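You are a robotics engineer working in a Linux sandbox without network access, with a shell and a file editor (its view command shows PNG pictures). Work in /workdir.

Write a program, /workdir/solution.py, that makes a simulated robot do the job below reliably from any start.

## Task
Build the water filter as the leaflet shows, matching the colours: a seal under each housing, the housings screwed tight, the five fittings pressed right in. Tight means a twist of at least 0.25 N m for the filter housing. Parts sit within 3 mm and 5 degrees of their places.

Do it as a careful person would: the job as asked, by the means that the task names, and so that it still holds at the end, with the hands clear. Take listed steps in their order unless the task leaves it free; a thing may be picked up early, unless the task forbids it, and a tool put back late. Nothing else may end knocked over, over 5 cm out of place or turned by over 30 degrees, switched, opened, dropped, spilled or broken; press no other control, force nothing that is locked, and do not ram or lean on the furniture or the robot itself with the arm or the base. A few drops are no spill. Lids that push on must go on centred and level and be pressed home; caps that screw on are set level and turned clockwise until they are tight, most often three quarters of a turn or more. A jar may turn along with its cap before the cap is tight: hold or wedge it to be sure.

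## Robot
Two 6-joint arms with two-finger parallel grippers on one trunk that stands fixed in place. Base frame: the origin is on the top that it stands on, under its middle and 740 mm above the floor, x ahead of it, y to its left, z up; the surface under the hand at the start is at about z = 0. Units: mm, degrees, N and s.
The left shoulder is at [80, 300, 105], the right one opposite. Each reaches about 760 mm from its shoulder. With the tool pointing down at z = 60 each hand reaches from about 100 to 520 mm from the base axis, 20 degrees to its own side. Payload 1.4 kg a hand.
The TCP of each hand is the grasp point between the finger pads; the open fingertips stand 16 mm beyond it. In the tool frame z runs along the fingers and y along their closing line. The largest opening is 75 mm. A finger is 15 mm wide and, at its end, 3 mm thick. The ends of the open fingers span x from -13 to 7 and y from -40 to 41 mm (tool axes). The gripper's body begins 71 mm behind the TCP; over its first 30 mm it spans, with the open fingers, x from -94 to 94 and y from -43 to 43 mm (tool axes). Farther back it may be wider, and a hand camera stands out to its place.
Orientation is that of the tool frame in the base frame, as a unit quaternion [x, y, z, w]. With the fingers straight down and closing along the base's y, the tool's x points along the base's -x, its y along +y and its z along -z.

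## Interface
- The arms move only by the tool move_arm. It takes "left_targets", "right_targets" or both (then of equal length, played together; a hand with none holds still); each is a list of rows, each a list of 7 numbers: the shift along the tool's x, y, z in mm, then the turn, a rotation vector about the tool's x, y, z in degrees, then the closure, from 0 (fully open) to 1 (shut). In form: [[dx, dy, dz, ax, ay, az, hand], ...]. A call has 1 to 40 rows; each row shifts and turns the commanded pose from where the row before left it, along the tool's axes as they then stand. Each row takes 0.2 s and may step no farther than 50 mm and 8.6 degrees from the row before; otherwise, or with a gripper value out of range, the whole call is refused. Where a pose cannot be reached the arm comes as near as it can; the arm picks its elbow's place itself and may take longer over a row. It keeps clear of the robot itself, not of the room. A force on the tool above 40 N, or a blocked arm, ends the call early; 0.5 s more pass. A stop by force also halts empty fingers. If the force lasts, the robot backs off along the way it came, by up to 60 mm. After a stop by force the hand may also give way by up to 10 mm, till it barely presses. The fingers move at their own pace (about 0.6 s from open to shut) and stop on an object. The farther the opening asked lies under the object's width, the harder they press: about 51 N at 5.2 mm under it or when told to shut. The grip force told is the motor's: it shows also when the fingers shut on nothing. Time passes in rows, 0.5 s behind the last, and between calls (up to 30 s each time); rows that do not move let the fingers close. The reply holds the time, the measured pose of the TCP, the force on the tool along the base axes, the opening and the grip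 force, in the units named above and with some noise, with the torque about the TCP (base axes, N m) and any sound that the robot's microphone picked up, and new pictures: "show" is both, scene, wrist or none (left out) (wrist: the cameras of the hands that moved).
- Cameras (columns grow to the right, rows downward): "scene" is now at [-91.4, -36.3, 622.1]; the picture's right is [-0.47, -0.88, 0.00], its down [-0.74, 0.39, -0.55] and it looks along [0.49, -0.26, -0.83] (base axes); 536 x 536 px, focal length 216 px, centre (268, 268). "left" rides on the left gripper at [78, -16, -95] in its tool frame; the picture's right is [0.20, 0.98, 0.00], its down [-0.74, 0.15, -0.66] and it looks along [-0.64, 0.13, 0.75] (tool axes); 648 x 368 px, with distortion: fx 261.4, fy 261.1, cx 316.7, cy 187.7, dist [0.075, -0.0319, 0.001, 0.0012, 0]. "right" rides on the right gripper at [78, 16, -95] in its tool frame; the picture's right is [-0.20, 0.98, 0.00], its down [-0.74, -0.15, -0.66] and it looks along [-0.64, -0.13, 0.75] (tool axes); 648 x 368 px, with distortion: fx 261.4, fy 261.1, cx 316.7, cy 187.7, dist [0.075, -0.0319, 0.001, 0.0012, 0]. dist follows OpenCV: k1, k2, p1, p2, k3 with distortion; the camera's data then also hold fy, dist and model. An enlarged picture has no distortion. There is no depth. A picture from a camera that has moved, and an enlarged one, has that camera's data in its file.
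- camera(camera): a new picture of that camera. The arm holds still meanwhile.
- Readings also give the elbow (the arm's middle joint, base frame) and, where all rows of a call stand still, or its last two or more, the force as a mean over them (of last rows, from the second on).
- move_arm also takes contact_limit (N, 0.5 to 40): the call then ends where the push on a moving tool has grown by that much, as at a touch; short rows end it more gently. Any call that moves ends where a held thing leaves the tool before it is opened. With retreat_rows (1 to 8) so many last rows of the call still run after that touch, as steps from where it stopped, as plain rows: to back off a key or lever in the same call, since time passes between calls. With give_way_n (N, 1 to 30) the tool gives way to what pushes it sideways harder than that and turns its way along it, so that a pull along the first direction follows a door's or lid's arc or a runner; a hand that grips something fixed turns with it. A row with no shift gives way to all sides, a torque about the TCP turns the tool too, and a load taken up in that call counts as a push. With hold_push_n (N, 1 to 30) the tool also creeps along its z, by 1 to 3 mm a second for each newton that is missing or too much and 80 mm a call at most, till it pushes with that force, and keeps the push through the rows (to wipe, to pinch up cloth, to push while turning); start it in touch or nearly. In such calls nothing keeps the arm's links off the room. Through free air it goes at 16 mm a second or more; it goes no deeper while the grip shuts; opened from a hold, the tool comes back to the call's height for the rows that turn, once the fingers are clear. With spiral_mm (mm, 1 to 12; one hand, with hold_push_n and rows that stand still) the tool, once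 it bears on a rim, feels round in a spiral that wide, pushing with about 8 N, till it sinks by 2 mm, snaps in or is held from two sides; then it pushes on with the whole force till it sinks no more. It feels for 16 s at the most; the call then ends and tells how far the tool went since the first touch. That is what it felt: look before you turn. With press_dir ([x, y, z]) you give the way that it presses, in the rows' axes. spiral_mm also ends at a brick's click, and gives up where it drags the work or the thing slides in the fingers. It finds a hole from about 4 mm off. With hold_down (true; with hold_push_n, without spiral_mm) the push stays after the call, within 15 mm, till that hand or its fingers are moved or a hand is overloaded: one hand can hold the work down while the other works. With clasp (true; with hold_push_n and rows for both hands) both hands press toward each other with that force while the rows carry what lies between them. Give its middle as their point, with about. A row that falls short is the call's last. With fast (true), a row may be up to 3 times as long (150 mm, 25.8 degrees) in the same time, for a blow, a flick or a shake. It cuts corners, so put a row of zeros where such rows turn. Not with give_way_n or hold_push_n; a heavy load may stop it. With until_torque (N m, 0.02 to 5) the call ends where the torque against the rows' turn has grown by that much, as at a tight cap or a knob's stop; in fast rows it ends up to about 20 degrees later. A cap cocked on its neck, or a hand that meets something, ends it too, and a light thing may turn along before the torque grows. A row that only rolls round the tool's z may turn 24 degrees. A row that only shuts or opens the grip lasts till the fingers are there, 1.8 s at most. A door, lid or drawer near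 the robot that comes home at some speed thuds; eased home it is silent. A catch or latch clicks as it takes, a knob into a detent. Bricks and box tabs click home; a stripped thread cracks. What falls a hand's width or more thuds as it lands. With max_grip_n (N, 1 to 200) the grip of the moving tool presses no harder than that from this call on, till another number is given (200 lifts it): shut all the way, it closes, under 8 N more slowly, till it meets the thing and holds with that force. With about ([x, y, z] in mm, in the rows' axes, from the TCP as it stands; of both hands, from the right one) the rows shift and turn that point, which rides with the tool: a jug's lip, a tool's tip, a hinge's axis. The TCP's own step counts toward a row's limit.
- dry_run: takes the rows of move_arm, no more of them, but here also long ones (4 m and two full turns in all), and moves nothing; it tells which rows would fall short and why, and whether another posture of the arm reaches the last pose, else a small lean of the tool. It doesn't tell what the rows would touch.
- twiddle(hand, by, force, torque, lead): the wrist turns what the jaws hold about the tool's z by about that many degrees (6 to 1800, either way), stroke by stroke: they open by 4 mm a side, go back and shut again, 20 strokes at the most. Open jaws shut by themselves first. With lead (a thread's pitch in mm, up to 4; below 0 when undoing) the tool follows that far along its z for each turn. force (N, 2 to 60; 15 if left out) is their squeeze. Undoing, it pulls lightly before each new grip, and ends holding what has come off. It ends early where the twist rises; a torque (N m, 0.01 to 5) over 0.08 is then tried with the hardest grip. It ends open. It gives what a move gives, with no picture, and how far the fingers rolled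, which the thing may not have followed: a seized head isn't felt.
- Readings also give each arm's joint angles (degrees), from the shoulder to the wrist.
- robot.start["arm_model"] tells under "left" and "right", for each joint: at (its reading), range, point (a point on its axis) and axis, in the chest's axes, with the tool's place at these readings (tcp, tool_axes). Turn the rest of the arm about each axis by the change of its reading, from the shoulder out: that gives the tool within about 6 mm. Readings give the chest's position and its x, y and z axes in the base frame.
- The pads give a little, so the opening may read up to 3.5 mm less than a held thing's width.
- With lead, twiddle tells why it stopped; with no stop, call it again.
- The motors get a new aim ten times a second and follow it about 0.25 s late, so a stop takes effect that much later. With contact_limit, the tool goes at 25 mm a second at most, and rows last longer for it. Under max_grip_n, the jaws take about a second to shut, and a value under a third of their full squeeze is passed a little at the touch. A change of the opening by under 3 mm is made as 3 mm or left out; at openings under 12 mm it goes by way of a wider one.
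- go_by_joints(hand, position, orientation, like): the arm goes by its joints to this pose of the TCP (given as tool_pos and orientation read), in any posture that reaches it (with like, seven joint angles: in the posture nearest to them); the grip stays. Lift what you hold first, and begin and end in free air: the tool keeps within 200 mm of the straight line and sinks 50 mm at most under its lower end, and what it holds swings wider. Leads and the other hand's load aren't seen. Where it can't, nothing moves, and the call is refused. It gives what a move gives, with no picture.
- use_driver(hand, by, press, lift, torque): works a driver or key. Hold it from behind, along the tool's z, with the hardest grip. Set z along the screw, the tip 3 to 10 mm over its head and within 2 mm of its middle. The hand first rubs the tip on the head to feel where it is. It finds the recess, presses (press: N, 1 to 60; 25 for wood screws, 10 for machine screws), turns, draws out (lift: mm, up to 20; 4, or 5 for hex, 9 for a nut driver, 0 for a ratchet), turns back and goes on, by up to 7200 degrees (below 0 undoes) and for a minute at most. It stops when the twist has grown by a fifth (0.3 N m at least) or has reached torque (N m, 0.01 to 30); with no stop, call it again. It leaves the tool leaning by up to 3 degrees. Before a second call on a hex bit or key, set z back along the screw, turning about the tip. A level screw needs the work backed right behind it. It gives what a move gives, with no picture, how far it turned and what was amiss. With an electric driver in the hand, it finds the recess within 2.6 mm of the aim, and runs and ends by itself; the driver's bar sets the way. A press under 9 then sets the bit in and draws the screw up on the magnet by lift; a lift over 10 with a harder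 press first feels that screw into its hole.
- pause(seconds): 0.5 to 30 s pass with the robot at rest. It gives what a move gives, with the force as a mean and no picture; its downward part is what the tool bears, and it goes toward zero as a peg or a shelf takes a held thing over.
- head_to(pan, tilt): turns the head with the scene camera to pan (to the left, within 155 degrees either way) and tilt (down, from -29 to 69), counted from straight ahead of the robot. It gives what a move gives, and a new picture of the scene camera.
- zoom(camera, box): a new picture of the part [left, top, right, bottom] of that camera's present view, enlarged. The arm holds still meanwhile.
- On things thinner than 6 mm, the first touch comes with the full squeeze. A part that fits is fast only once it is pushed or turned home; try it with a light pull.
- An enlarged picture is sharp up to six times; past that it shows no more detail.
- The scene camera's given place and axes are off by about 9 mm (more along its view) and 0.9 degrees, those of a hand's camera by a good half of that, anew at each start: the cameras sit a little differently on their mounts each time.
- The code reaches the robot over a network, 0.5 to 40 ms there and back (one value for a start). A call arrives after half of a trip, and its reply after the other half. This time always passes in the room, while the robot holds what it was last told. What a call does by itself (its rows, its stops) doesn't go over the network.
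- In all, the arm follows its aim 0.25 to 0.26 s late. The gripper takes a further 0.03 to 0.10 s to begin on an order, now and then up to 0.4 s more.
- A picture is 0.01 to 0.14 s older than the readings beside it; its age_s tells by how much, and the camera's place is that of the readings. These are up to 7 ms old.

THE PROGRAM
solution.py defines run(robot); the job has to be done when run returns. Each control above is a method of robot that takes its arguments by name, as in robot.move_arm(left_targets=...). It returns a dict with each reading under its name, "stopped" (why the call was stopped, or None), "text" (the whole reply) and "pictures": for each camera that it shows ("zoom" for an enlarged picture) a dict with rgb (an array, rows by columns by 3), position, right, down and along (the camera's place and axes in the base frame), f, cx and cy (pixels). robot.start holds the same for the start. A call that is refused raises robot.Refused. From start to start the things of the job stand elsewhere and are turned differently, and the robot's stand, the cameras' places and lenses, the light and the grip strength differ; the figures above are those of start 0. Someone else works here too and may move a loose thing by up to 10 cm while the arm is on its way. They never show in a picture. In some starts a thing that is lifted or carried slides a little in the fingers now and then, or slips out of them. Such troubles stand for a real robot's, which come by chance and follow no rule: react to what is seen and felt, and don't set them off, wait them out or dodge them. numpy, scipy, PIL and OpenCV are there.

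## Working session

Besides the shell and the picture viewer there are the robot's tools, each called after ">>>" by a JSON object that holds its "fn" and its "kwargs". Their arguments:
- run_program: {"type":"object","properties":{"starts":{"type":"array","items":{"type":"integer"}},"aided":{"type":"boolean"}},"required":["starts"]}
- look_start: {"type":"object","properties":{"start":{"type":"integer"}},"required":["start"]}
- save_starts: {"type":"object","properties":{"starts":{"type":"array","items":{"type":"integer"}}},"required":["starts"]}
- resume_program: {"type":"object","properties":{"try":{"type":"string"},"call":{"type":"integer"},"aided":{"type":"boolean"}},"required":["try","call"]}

Start 0 reads:
time_s: 0.0
left_tool_pos: [396.7, 294.7, 119.4]
left_orientation: [-0.001, 1.0, -0.005, -0.006]
left_ft_force: [-1.2, 0.4, 0.3]
left_wrist_torque: [-0.01, 0.02, -0.01]
left_opening: 75.0
left_grip_force: 0.1
left_joint angles: [0.5, 25.1, 0.0, 75.2, 80.4, 89.4, 0.6]
left_elbow: [191.9, 298.9, 344.2]
right_tool_pos: [398.8, -294.6, 124.3]
right_orientation: [0.001, 1.0, 0.005, -0.004]
right_ft_force: [0.4, 0.7, -0.1]
right_wrist_torque: [0.02, 0.03, 0.02]
right_opening: 75.0
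right_grip_force: 0.0
right_joint angles: [0.5, 25.5, 0.0, 73.5, 81.5, 89.4, 0.6]
right_elbow: [193.9, -299.1, 343.0]
chest position: [-0.2, 0.1, 105.0]
chest axes: [[1.0, 0.0, 0.0], [0.0, 1.0, 0.0], [0.0, 0.0, 1.0]]
head pan, tilt: [-27.8, 56.5]
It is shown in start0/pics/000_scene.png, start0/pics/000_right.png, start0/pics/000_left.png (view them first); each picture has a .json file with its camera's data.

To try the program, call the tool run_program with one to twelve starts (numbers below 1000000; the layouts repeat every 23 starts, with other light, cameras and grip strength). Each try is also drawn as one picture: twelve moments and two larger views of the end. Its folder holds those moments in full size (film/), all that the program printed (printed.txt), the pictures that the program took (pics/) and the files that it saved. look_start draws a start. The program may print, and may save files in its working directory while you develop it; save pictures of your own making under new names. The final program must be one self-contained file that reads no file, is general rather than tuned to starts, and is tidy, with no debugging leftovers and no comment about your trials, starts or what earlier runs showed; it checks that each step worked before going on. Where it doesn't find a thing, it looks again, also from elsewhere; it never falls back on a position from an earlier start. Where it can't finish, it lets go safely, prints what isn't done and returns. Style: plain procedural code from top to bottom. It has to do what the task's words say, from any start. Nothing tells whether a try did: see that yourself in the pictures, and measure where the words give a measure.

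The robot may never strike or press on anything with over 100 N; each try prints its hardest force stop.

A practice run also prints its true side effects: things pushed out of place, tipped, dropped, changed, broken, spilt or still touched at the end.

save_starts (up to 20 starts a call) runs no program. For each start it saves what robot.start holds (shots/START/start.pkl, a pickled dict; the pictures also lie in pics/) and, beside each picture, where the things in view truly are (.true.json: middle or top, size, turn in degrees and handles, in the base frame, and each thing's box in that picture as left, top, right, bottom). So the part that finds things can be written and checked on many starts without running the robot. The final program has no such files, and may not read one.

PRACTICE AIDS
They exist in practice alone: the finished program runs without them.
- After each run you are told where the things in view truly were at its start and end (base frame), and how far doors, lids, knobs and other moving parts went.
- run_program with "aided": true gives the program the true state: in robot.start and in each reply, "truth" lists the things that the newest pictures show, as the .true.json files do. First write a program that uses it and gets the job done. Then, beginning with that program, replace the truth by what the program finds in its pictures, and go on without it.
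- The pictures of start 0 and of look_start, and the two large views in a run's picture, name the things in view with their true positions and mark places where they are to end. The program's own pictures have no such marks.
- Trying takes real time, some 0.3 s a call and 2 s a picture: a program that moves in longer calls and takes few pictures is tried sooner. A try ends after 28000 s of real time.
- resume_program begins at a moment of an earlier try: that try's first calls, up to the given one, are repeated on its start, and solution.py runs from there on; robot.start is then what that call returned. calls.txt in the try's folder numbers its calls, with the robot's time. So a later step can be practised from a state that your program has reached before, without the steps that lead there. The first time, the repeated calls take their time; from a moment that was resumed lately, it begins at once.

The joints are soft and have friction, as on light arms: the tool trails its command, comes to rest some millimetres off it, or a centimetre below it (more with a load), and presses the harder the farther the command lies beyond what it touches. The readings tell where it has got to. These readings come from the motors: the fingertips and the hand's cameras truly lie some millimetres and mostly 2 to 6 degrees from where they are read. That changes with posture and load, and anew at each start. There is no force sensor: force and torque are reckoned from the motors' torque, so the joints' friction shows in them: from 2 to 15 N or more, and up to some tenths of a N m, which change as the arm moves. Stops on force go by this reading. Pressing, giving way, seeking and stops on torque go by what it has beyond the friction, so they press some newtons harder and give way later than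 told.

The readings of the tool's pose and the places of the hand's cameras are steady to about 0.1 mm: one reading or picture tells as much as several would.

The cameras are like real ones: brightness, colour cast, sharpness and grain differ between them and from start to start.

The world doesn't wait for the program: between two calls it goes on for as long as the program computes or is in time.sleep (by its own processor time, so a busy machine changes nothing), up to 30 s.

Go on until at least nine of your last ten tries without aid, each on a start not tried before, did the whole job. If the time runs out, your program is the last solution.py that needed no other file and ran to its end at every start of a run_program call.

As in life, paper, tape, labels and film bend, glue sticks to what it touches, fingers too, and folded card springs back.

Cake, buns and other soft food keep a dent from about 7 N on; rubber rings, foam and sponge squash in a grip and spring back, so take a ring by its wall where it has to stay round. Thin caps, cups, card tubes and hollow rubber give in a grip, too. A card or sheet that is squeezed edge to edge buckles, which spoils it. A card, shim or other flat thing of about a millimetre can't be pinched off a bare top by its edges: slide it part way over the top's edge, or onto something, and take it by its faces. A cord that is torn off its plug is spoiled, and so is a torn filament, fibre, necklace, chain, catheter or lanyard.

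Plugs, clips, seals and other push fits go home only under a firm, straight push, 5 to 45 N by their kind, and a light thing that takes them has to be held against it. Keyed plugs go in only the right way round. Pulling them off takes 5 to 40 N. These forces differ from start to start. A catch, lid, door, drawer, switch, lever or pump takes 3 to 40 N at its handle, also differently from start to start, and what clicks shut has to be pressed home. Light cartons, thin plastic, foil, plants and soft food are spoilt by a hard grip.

```bash
cd /workdir; ls -laR . | head -50; cat start0/pics/*.json; nproc; free -g; python3 --version
```

```text
.:
total 16
drwxr-xr-x  4 agent agent 4096 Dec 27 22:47 .
drwxr-xr-x 22 root  root  4096 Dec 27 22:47 ..
drwxr-xr-x  2 agent agent 4096 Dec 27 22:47 pics
drwxr-xr-x  3 agent agent 4096 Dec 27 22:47 start0

./pics:
total 8
drwxr-xr-x 2 agent agent 4096 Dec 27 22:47 .
drwxr-xr-x 4 agent agent 4096 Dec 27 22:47 ..

./start0:
total 12
drwxr-xr-x 3 agent agent 4096 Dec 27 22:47 .
drwxr-xr-x 4 agent agent 4096 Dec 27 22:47 ..
drwxr-xr-x 2 agent agent 4096 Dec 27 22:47 pics

./start0/pics:
total 1004
drwxr-xr-x 2 agent agent   4096 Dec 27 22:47 .
drwxr-xr-x 3 agent agent   4096 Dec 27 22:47 ..
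-rw-r--r-- 1 agent agent    270 Jan  1  1970 000_left.json
-rw-r--r-- 1 agent agent 304027 Jan  1  1970 000_left.png
-rw-r--r-- 1 agent agent    272 Jan  1  1970 000_right.json
-rw-r--r-- 1 agent agent 293977 Jan  1  1970 000_right.png
-rw-r--r-- 1 agent agent    194 Jan  1  1970 000_scene.json
-rw-r--r-- 1 agent agent 405287 Jan  1  1970 000_scene.png
{"position": [320.2, 279.6, 215.1], "right": [-0.204, 0.9789, -0.008], "down": [0.7462, 0.1608, 0.6461], "along": [0.6338, 0.1258, -0.7633], "f": 261.4, "cx": 316.7, "cy": 187.7, "fy": 261.1, "dist": [0.075, -0.0319, 0.001, 0.0012, 0], "model": "radial", "age_s": 0.017}{"position": [322.4, -278.7, 220.5], "right": [0.2048, 0.9788, 0.0092], "down": [0.7445, -0.1619, 0.6477], "along": [0.6354, -0.1258, -0.7619], "f": 261.4, "cx": 316.7, "cy": 187.7, "fy": 261.1, "dist": [0.075, -0.0319, 0.001, 0.0012, 0], "model": "radial", "age_s": 0.02}{"position": [-91.4, -36.3, 622.1], "right": [-0.467, -0.8842, 0.0], "down": [-0.7373, 0.3894, -0.552], "along": [0.4881, -0.2578, -0.8339], "f": 216.2, "cx": 268.0, "cy": 268.0, "age_s": 0.029}2
               total        used        free      shared  buff/cache   available
Mem:               3           0           3           0           0           3
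Swap:              0           0           0
Python 3.13.15
```

View /workdir/start0/pics/000_scene.png

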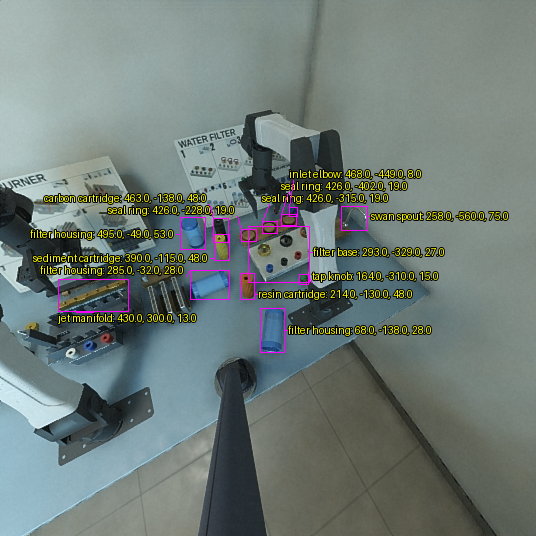

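View /workdir/start0/pics/000_right.png

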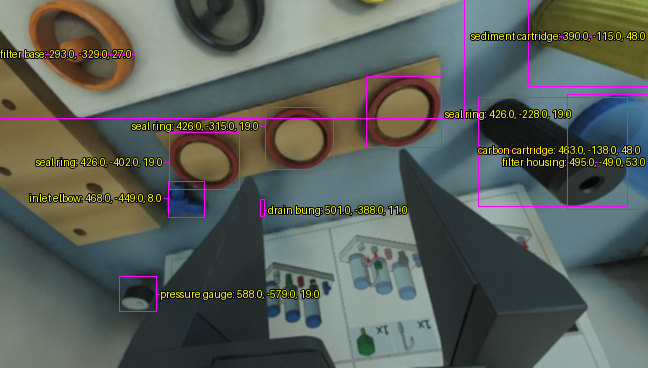

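View /workdir/start0/pics/000_left.png

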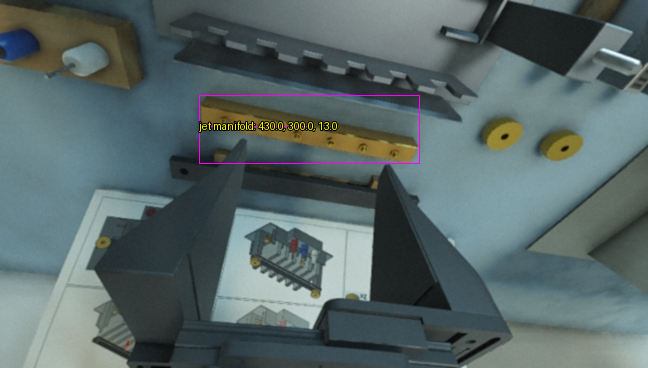

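>>> {"fn": "save_starts", "kwargs": {"starts": [0,1,2,3,4,5,6,7,8,9,10,11,12,13,14,15,16,17,18,19]}}

```text
shots/0: start.pkl, pics/000_scene.true.json, pics/000_right.true.json, pics/000_left.true.json
shots/1: start.pkl, pics/000_scene.true.json, pics/000_right.true.json, pics/000_left.true.json
shots/2: start.pkl, pics/000_scene.true.json, pics/000_right.true.json, pics/000_left.true.json
shots/3: start.pkl, pics/000_scene.true.json, pics/000_right.true.json, pics/000_left.true.json
shots/4: start.pkl, pics/000_scene.true.json, pics/000_right.true.json, pics/000_left.true.json
shots/5: start.pkl, pics/000_scene.true.json, pics/000_right.true.json, pics/000_left.true.json
shots/6: start.pkl, pics/000_scene.true.json, pics/000_right.true.json, pics/000_left.true.json
shots/7: start.pkl, pics/000_scene.true.json, pics/000_right.true.json, pics/000_left.true.json
shots/8: start.pkl, pics/000_scene.true.json, pics/000_right.true.json, pics/000_left.true.json
shots/9: start.pkl, pics/000_scene.true.json, pics/000_right.true.json, pics/000_left.true.json
shots/10: start.pkl, pics/000_scene.true.json, pics/000_right.true.json, pics/000_left.true.json
shots/11: start.pkl, pics/000_scene.true.json, pics/000_right.true.json, pics/000_left.true.json
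shots/12: start.pkl, pics/000_scene.true.json, pics/000_right.true.json, pics/000_left.true.json
shots/13: start.pkl, pics/000_scene.true.json, pics/000_right.true.json, pics/000_left.true.json
shots/14: start.pkl, pics/000_scene.true.json, pics/000_right.true.json, pics/000_left.true.json
shots/15: start.pkl, pics/000_scene.true.json, pics/000_right.true.json, pics/000_left.true.json
shots/16: start.pkl, pics/000_scene.true.json, pics/000_right.true.json, pics/000_left.true.json
shots/17: start.pkl, pics/000_scene.true.json, pics/000_right.true.json, pics/000_left.true.json
shots/18: start.pkl, pics/000_scene.true.json, pics/000_right.true.json, pics/000_left.true.json
shots/19: start.pkl, pics/000_scene.true.json, pics/000_right.true.json, pics/000_left.true.json
```

>>> {"fn": "look_start", "kwargs": {"start": 1}}

```text
time_s: 0.0
left_tool_pos: [396.8, 294.5, 121.2]
left_orientation: [-0.001, 1.0, -0.006, -0.006]
left_ft_force: [0.1, 0.3, -0.2]
left_wrist_torque: [0.0, -0.02, -0.03]
left_opening: 74.9
left_grip_force: 0.0
left_joint angles: [0.5, 25.1, 0.0, 74.8, 80.8, 89.3, 0.6]
left_elbow: [191.9, 298.9, 344.0]
right_tool_pos: [307.2, -295.7, 126.2]
right_orientation: [0.002, 1.0, 0.004, -0.003]
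right_ft_force: [0.8, 0.1, -0.2]
right_wrist_torque: [-0.04, 0.0, 0.02]
right_opening: 74.9
right_grip_force: 0.1
right_joint angles: [0.5, 4.5, 0.0, 99.7, 76.2, 89.5, 0.7]
right_elbow: [101.0, -299.9, 368.0]
chest position: [0.1, 0.0, 105.1]
chest axes: [[1.0, 0.0, 0.0], [0.0, 1.0, 0.0], [0.0, 0.0, 1.0]]
head pan, tilt: [-13.1, 58.1]
pictures: runs/002_start1/pics/000_scene.png, runs/002_start1/pics/000_right.png, runs/002_start1/pics/000_left.png
```

>>> {"fn": "save_starts", "kwargs": {"starts": [20,21,22,23,24,25]}}

```text
shots/20: start.pkl, pics/000_scene.true.json, pics/000_right.true.json, pics/000_left.true.json
shots/21: start.pkl, pics/000_scene.true.json, pics/000_right.true.json, pics/000_left.true.json
shots/22: start.pkl, pics/000_scene.true.json, pics/000_right.true.json, pics/000_left.true.json
shots/23: start.pkl, pics/000_scene.true.json, pics/000_right.true.json, pics/000_left.true.json
shots/24: start.pkl, pics/000_scene.true.json, pics/000_right.true.json, pics/000_left.true.json
shots/25: start.pkl, pics/000_scene.true.json, pics/000_right.true.json, pics/000_left.true.json
```

```bash
cd /workdir; ls shots/0 shots/0/pics; cat shots/0/pics/000_scene.true.json; echo; python3 -c "
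import pickle
d=pickle.load(open('shots/0/start.pkl','rb'))
for k,v in d.items():
    if k!='pictures': print(k,':',v)
for k,v in d['pictures'].items(): print(k,{a:(b if a!='rgb' else b.shape) for a,b in v.items()})
"; pip list 2>/dev/null
```

```text
shots/0:
pics
start.pkl

shots/0/pics:
000_left.json
000_left.png
000_left.true.json
000_right.json
000_right.png
000_right.true.json
000_scene.json
000_scene.png
000_scene.true.json
{"time_s": 0.0, "things": [{"name": "filter base", "centre": [293.0, -329.0, 27.0], "size": [270.0, 136.0, 53.0], "yaw": -89.0, "tilt": 0, "foot_top_z": [0.0, 53.0], "box": [248, 226, 309, 282]}, {"name": "seal ring", "centre": [426.0, -228.0, 19.0], "size": [58.0, 58.0, 5.0], "yaw": 90.0, "tilt": 0, "foot_top_z": [16.0, 21.0], "box": [241, 229, 256, 241]}, {"name": "sediment cartridge", "centre": [390.0, -115.0, 48.0], "size": [36.0, 36.0, 95.0], "yaw": 70.0, "tilt": 0, "foot_top_z": [0.0, 95.0], "box": [214, 234, 229, 260]}, {"name": "seal ring", "centre": [426.0, -315.0, 19.0], "size": [58.0, 58.0, 5.0], "yaw": 90.0, "tilt": 0, "foot_top_z": [16.0, 21.0], "box": [262, 221, 277, 233]}, {"name": "carbon cartridge", "centre": [463.0, -138.0, 48.0], "size": [36.0, 36.0, 95.0], "yaw": -157.0, "tilt": 0, "foot_top_z": [0.0, 95.0], "box": [213, 218, 228, 242]}, {"name": "seal ring", "centre": [426.0, -402.0, 19.0], "size": [58.0, 58.0, 5.0], "yaw": 90.0, "tilt": 0, "foot_top_z": [16.0, 21.0], "box": [281, 214, 296, 225]}, {"name": "resin cartridge", "centre": [214.0, -130.0, 48.0], "size": [36.0, 36.0, 95.0], "yaw": -51.0, "tilt": 0, "foot_top_z": [0.0, 95.0], "box": [240, 273, 254, 299]}, {"name": "filter housing", "centre": [68.0, -138.0, 28.0], "size": [57.0, 57.0, 106.0], "yaw": -34.0, "tilt": 90, "foot_top_z": [0.0, 57.0], "box": [260, 308, 284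, 352]}, {"name": "filter housing", "centre": [285.0, -32.0, 28.0], "size": [57.0, 57.0, 106.0], "yaw": 89.0, "tilt": 90, "foot_top_z": [0.0, 57.0], "box": [190, 270, 229, 299]}, {"name": "filter housing", "centre": [495.0, -49.0, 53.0], "size": [57.0, 57.0, 106.0], "yaw": 114.0, "tilt": 0, "foot_top_z": [0.0, 106.0], "box": [180, 217, 205, 249]}, {"name": "inlet elbow", "centre": [468.0, -449.0, 8.0], "size": [18.0, 33.0, 41.0], "yaw": 57.0, "tilt": 90, "foot_top_z": [-2.0, 19.0], "box": [289, 207, 297, 216]}, {"name": "pressure gauge", "centre": [588.0, -579.0, 19.0], "size": [34.0, 34.0, 37.0], "yaw": -166.0, "tilt": 0, "foot_top_z": [0.0, 37.0]}, {"name": "drain bung", "centre": [501.0, -388.0, 11.0], "size": [21.0, 21.0, 32.0], "yaw": 149.0, "tilt": 90, "foot_top_z": [0.0, 21.0]}, {"name": "tap knob", "centre": [164.0, -310.0, 15.0], "size": [30.0, 30.0, 38.0], "yaw": 177.0, "tilt": 90, "foot_top_z": [0.0, 30.0], "box": [299, 274, 308, 284]}, {"name": "swan spout", "centre": [258.0, -560.0, 75.0], "size": [20.0, 75.0, 136.0], "yaw": -90.0, "tilt": 3, "foot_top_z": [5.0, 145.0], "box": [341, 206, 367, 230]}, {"name": "jet manifold", "centre": [430.0, 300.0, 13.0], "size": [190.0, 18.0, 26.0], "yaw": -90.0, "tilt": 0, "foot_top_z": [0.0, 26.0], "box": [58, 279, 128, 311]}]}
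stopped : None
text : time_s: 0.0
left_tool_pos: [396.7, 294.7, 119.4]
left_orientation: [-0.001, 1.0, -0.005, -0.006]
left_ft_force: [-1.2, 0.4, 0.3]
left_wrist_torque: [-0.01, 0.02, -0.01]
left_opening: 75.0
left_grip_force: 0.1
left_joint angles: [0.5, 25.1, 0.0, 75.2, 80.4, 89.4, 0.6]
left_elbow: [191.9, 298.9, 344.2]
right_tool_pos: [398.8, -294.6, 124.3]
right_orientation: [0.001, 1.0, 0.005, -0.004]
right_ft_force: [0.4, 0.7, -0.1]
right_wrist_torque: [0.02, 0.03, 0.02]
right_opening: 75.0
right_grip_force: 0.0
right_joint angles: [0.5, 25.5, 0.0, 73.5, 81.5, 89.4, 0.6]
right_elbow: [193.9, -299.1, 343.0]
chest position: [-0.2, 0.1, 105.0]
chest axes: [[1.0, 0.0, 0.0], [0.0, 1.0, 0.0], [0.0, 0.0, 1.0]]
head pan, tilt: [-27.8, 56.5]
time_s : 0.0
left_tool_pos : [396.7, 294.7, 119.4]
left_orientation : [-0.001, 1.0, -0.005, -0.006]
left_ft_force : [-1.2, 0.4, 0.3]
left_wrist_torque : [-0.01, 0.02, -0.01]
left_opening : 75.0
left_grip_force : 0.1
left_joint angles : [0.5, 25.1, 0.0, 75.2, 80.4, 89.4, 0.6]
left_elbow : [191.9, 298.9, 344.2]
right_tool_pos : [398.8, -294.6, 124.3]
right_orientation : [0.001, 1.0, 0.005, -0.004]
right_ft_force : [0.4, 0.7, -0.1]
right_wrist_torque : [0.02, 0.03, 0.02]
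right_opening : 75.0
right_grip_force : 0.0
right_joint angles : [0.5, 25.5, 0.0, 73.5, 81.5, 89.4, 0.6]
right_elbow : [193.9, -299.1, 343.0]
chest position : [-0.2, 0.1, 105.0]
chest axes : [[1.0, 0.0, 0.0], [0.0, 1.0, 0.0], [0.0, 0.0, 1.0]]
head pan, tilt : [-27.8, 56.5]
arm_model : {'left': {'at': [0.51, 25.09, 0.0, 75.22, 80.37, 89.37, 0.57], 'range': [[-148.0, 173.0], [-88.0, 118.0], [0.0, 0.0], [2.0, 175.0], [-88.0, 88.0], [2.0, 178.0], [-118.0, 118.0]], 'point': [[60.0, 300.0, -40.9], [80.0, 299.8, 0.0], [80.0, 299.8, 0.0], [191.9, 298.8, 239.1], [443.7, 296.6, 254.3], [482.3, 296.2, 179.9], [442.4, 296.2, 145.0]], 'axis': [[0.0, 0.0, -1.0], [0.0089, 1.0, 0.0], [0.0, 0.0, 0.0], [0.0089, 1.0, 0.0], [0.0089, 1.0, 0.0], [0.9999, -0.0089, -0.0117], [0.0118, 0.0108, 0.9999]], 'slides': [False, False, False, False, False, False, False], 'tcp': [396.9, 294.7, 14.6], 'tool_axes': [[-0.9999, -0.0011, 0.0118], [-0.0012, 0.9999, -0.0108], [-0.0118, -0.0108, -0.9999]]}, 'right': {'at': [0.53, 25.47, 0.0, 73.54, 81.5, 89.36, 0.64], 'range': [[-148.0, 173.0], [-88.0, 118.0], [0.0, 0.0], [2.0, 175.0], [-88.0, 88.0], [2.0, 178.0], [-118.0, 118.0]], 'point': [[60.0, -300.0, -40.9], [80.0, -299.8, 0.0], [80.0, -299.8, 0.0], [193.5, -298.7, 238.4], [444.9, -296.4, 259.3], [483.7, -296.1, 184.9], [443.9, -296.0, 150.0]], 'axis': [[0.0, 0.0, 1.0], [-0.0093, 1.0, 0.0], [0.0, 0.0, 0.0], [-0.0093, 1.0, 0.0], [-0.0093, 1.0, 0.0], [-0.9999, -0.0093, 0.0089], [-0.009, 0.0112, -0.9999]], 'slides': [False, False, False, False, False, False, False], 'tcp': [398.7, -294.5, 19.4], 'tool_axes': [[-1.0, 0.0018, 0.0091], [0.0019, 0.9999, 0.0111], [-0.009, 0.0112, -0.9999]]}}
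scene {'position': array([-91.4, -36.3, 622.1]), 'right': array([-0.467 , -0.8842,  0.    ]), 'down': array([-0.7373,  0.3894, -0.552 ]), 'along': array([ 0.4881, -0.2578, -0.8339]), 'f': 216.2, 'cx': 268.0, 'cy': 268.0, 'age_s': 0.029, 'rgb': (536, 536, 3)}
right {'position': array([ 322.4, -278.7,  220.5]), 'right': array([0.2048, 0.9788, 0.0092]), 'down': array([ 0.7445, -0.1619,  0.6477]), 'along': array([ 0.6354, -0.1258, -0.7619]), 'f': 261.4, 'cx': 316.7, 'cy': 187.7, 'fy': 261.1, 'dist': array([ 0.075 , -0.0319,  0.001 ,  0.0012,  0.    ]), 'model': 'radial', 'age_s': 0.02, 'rgb': (368, 648, 3)}
left {'position': array([320.2, 279.6, 215.1]), 'right': array([-0.204 ,  0.9789, -0.008 ]), 'down': array([0.7462, 0.1608, 0.6461]), 'along': array([ 0.6338,  0.1258, -0.7633]), 'f': 261.4, 'cx': 316.7, 'cy': 187.7, 'fy': 261.1, 'dist': array([ 0.075 , -0.0319,  0.001 ,  0.0012,  0.    ]), 'model': 'radial', 'age_s': 0.017, 'rgb': (368, 648, 3)}
```

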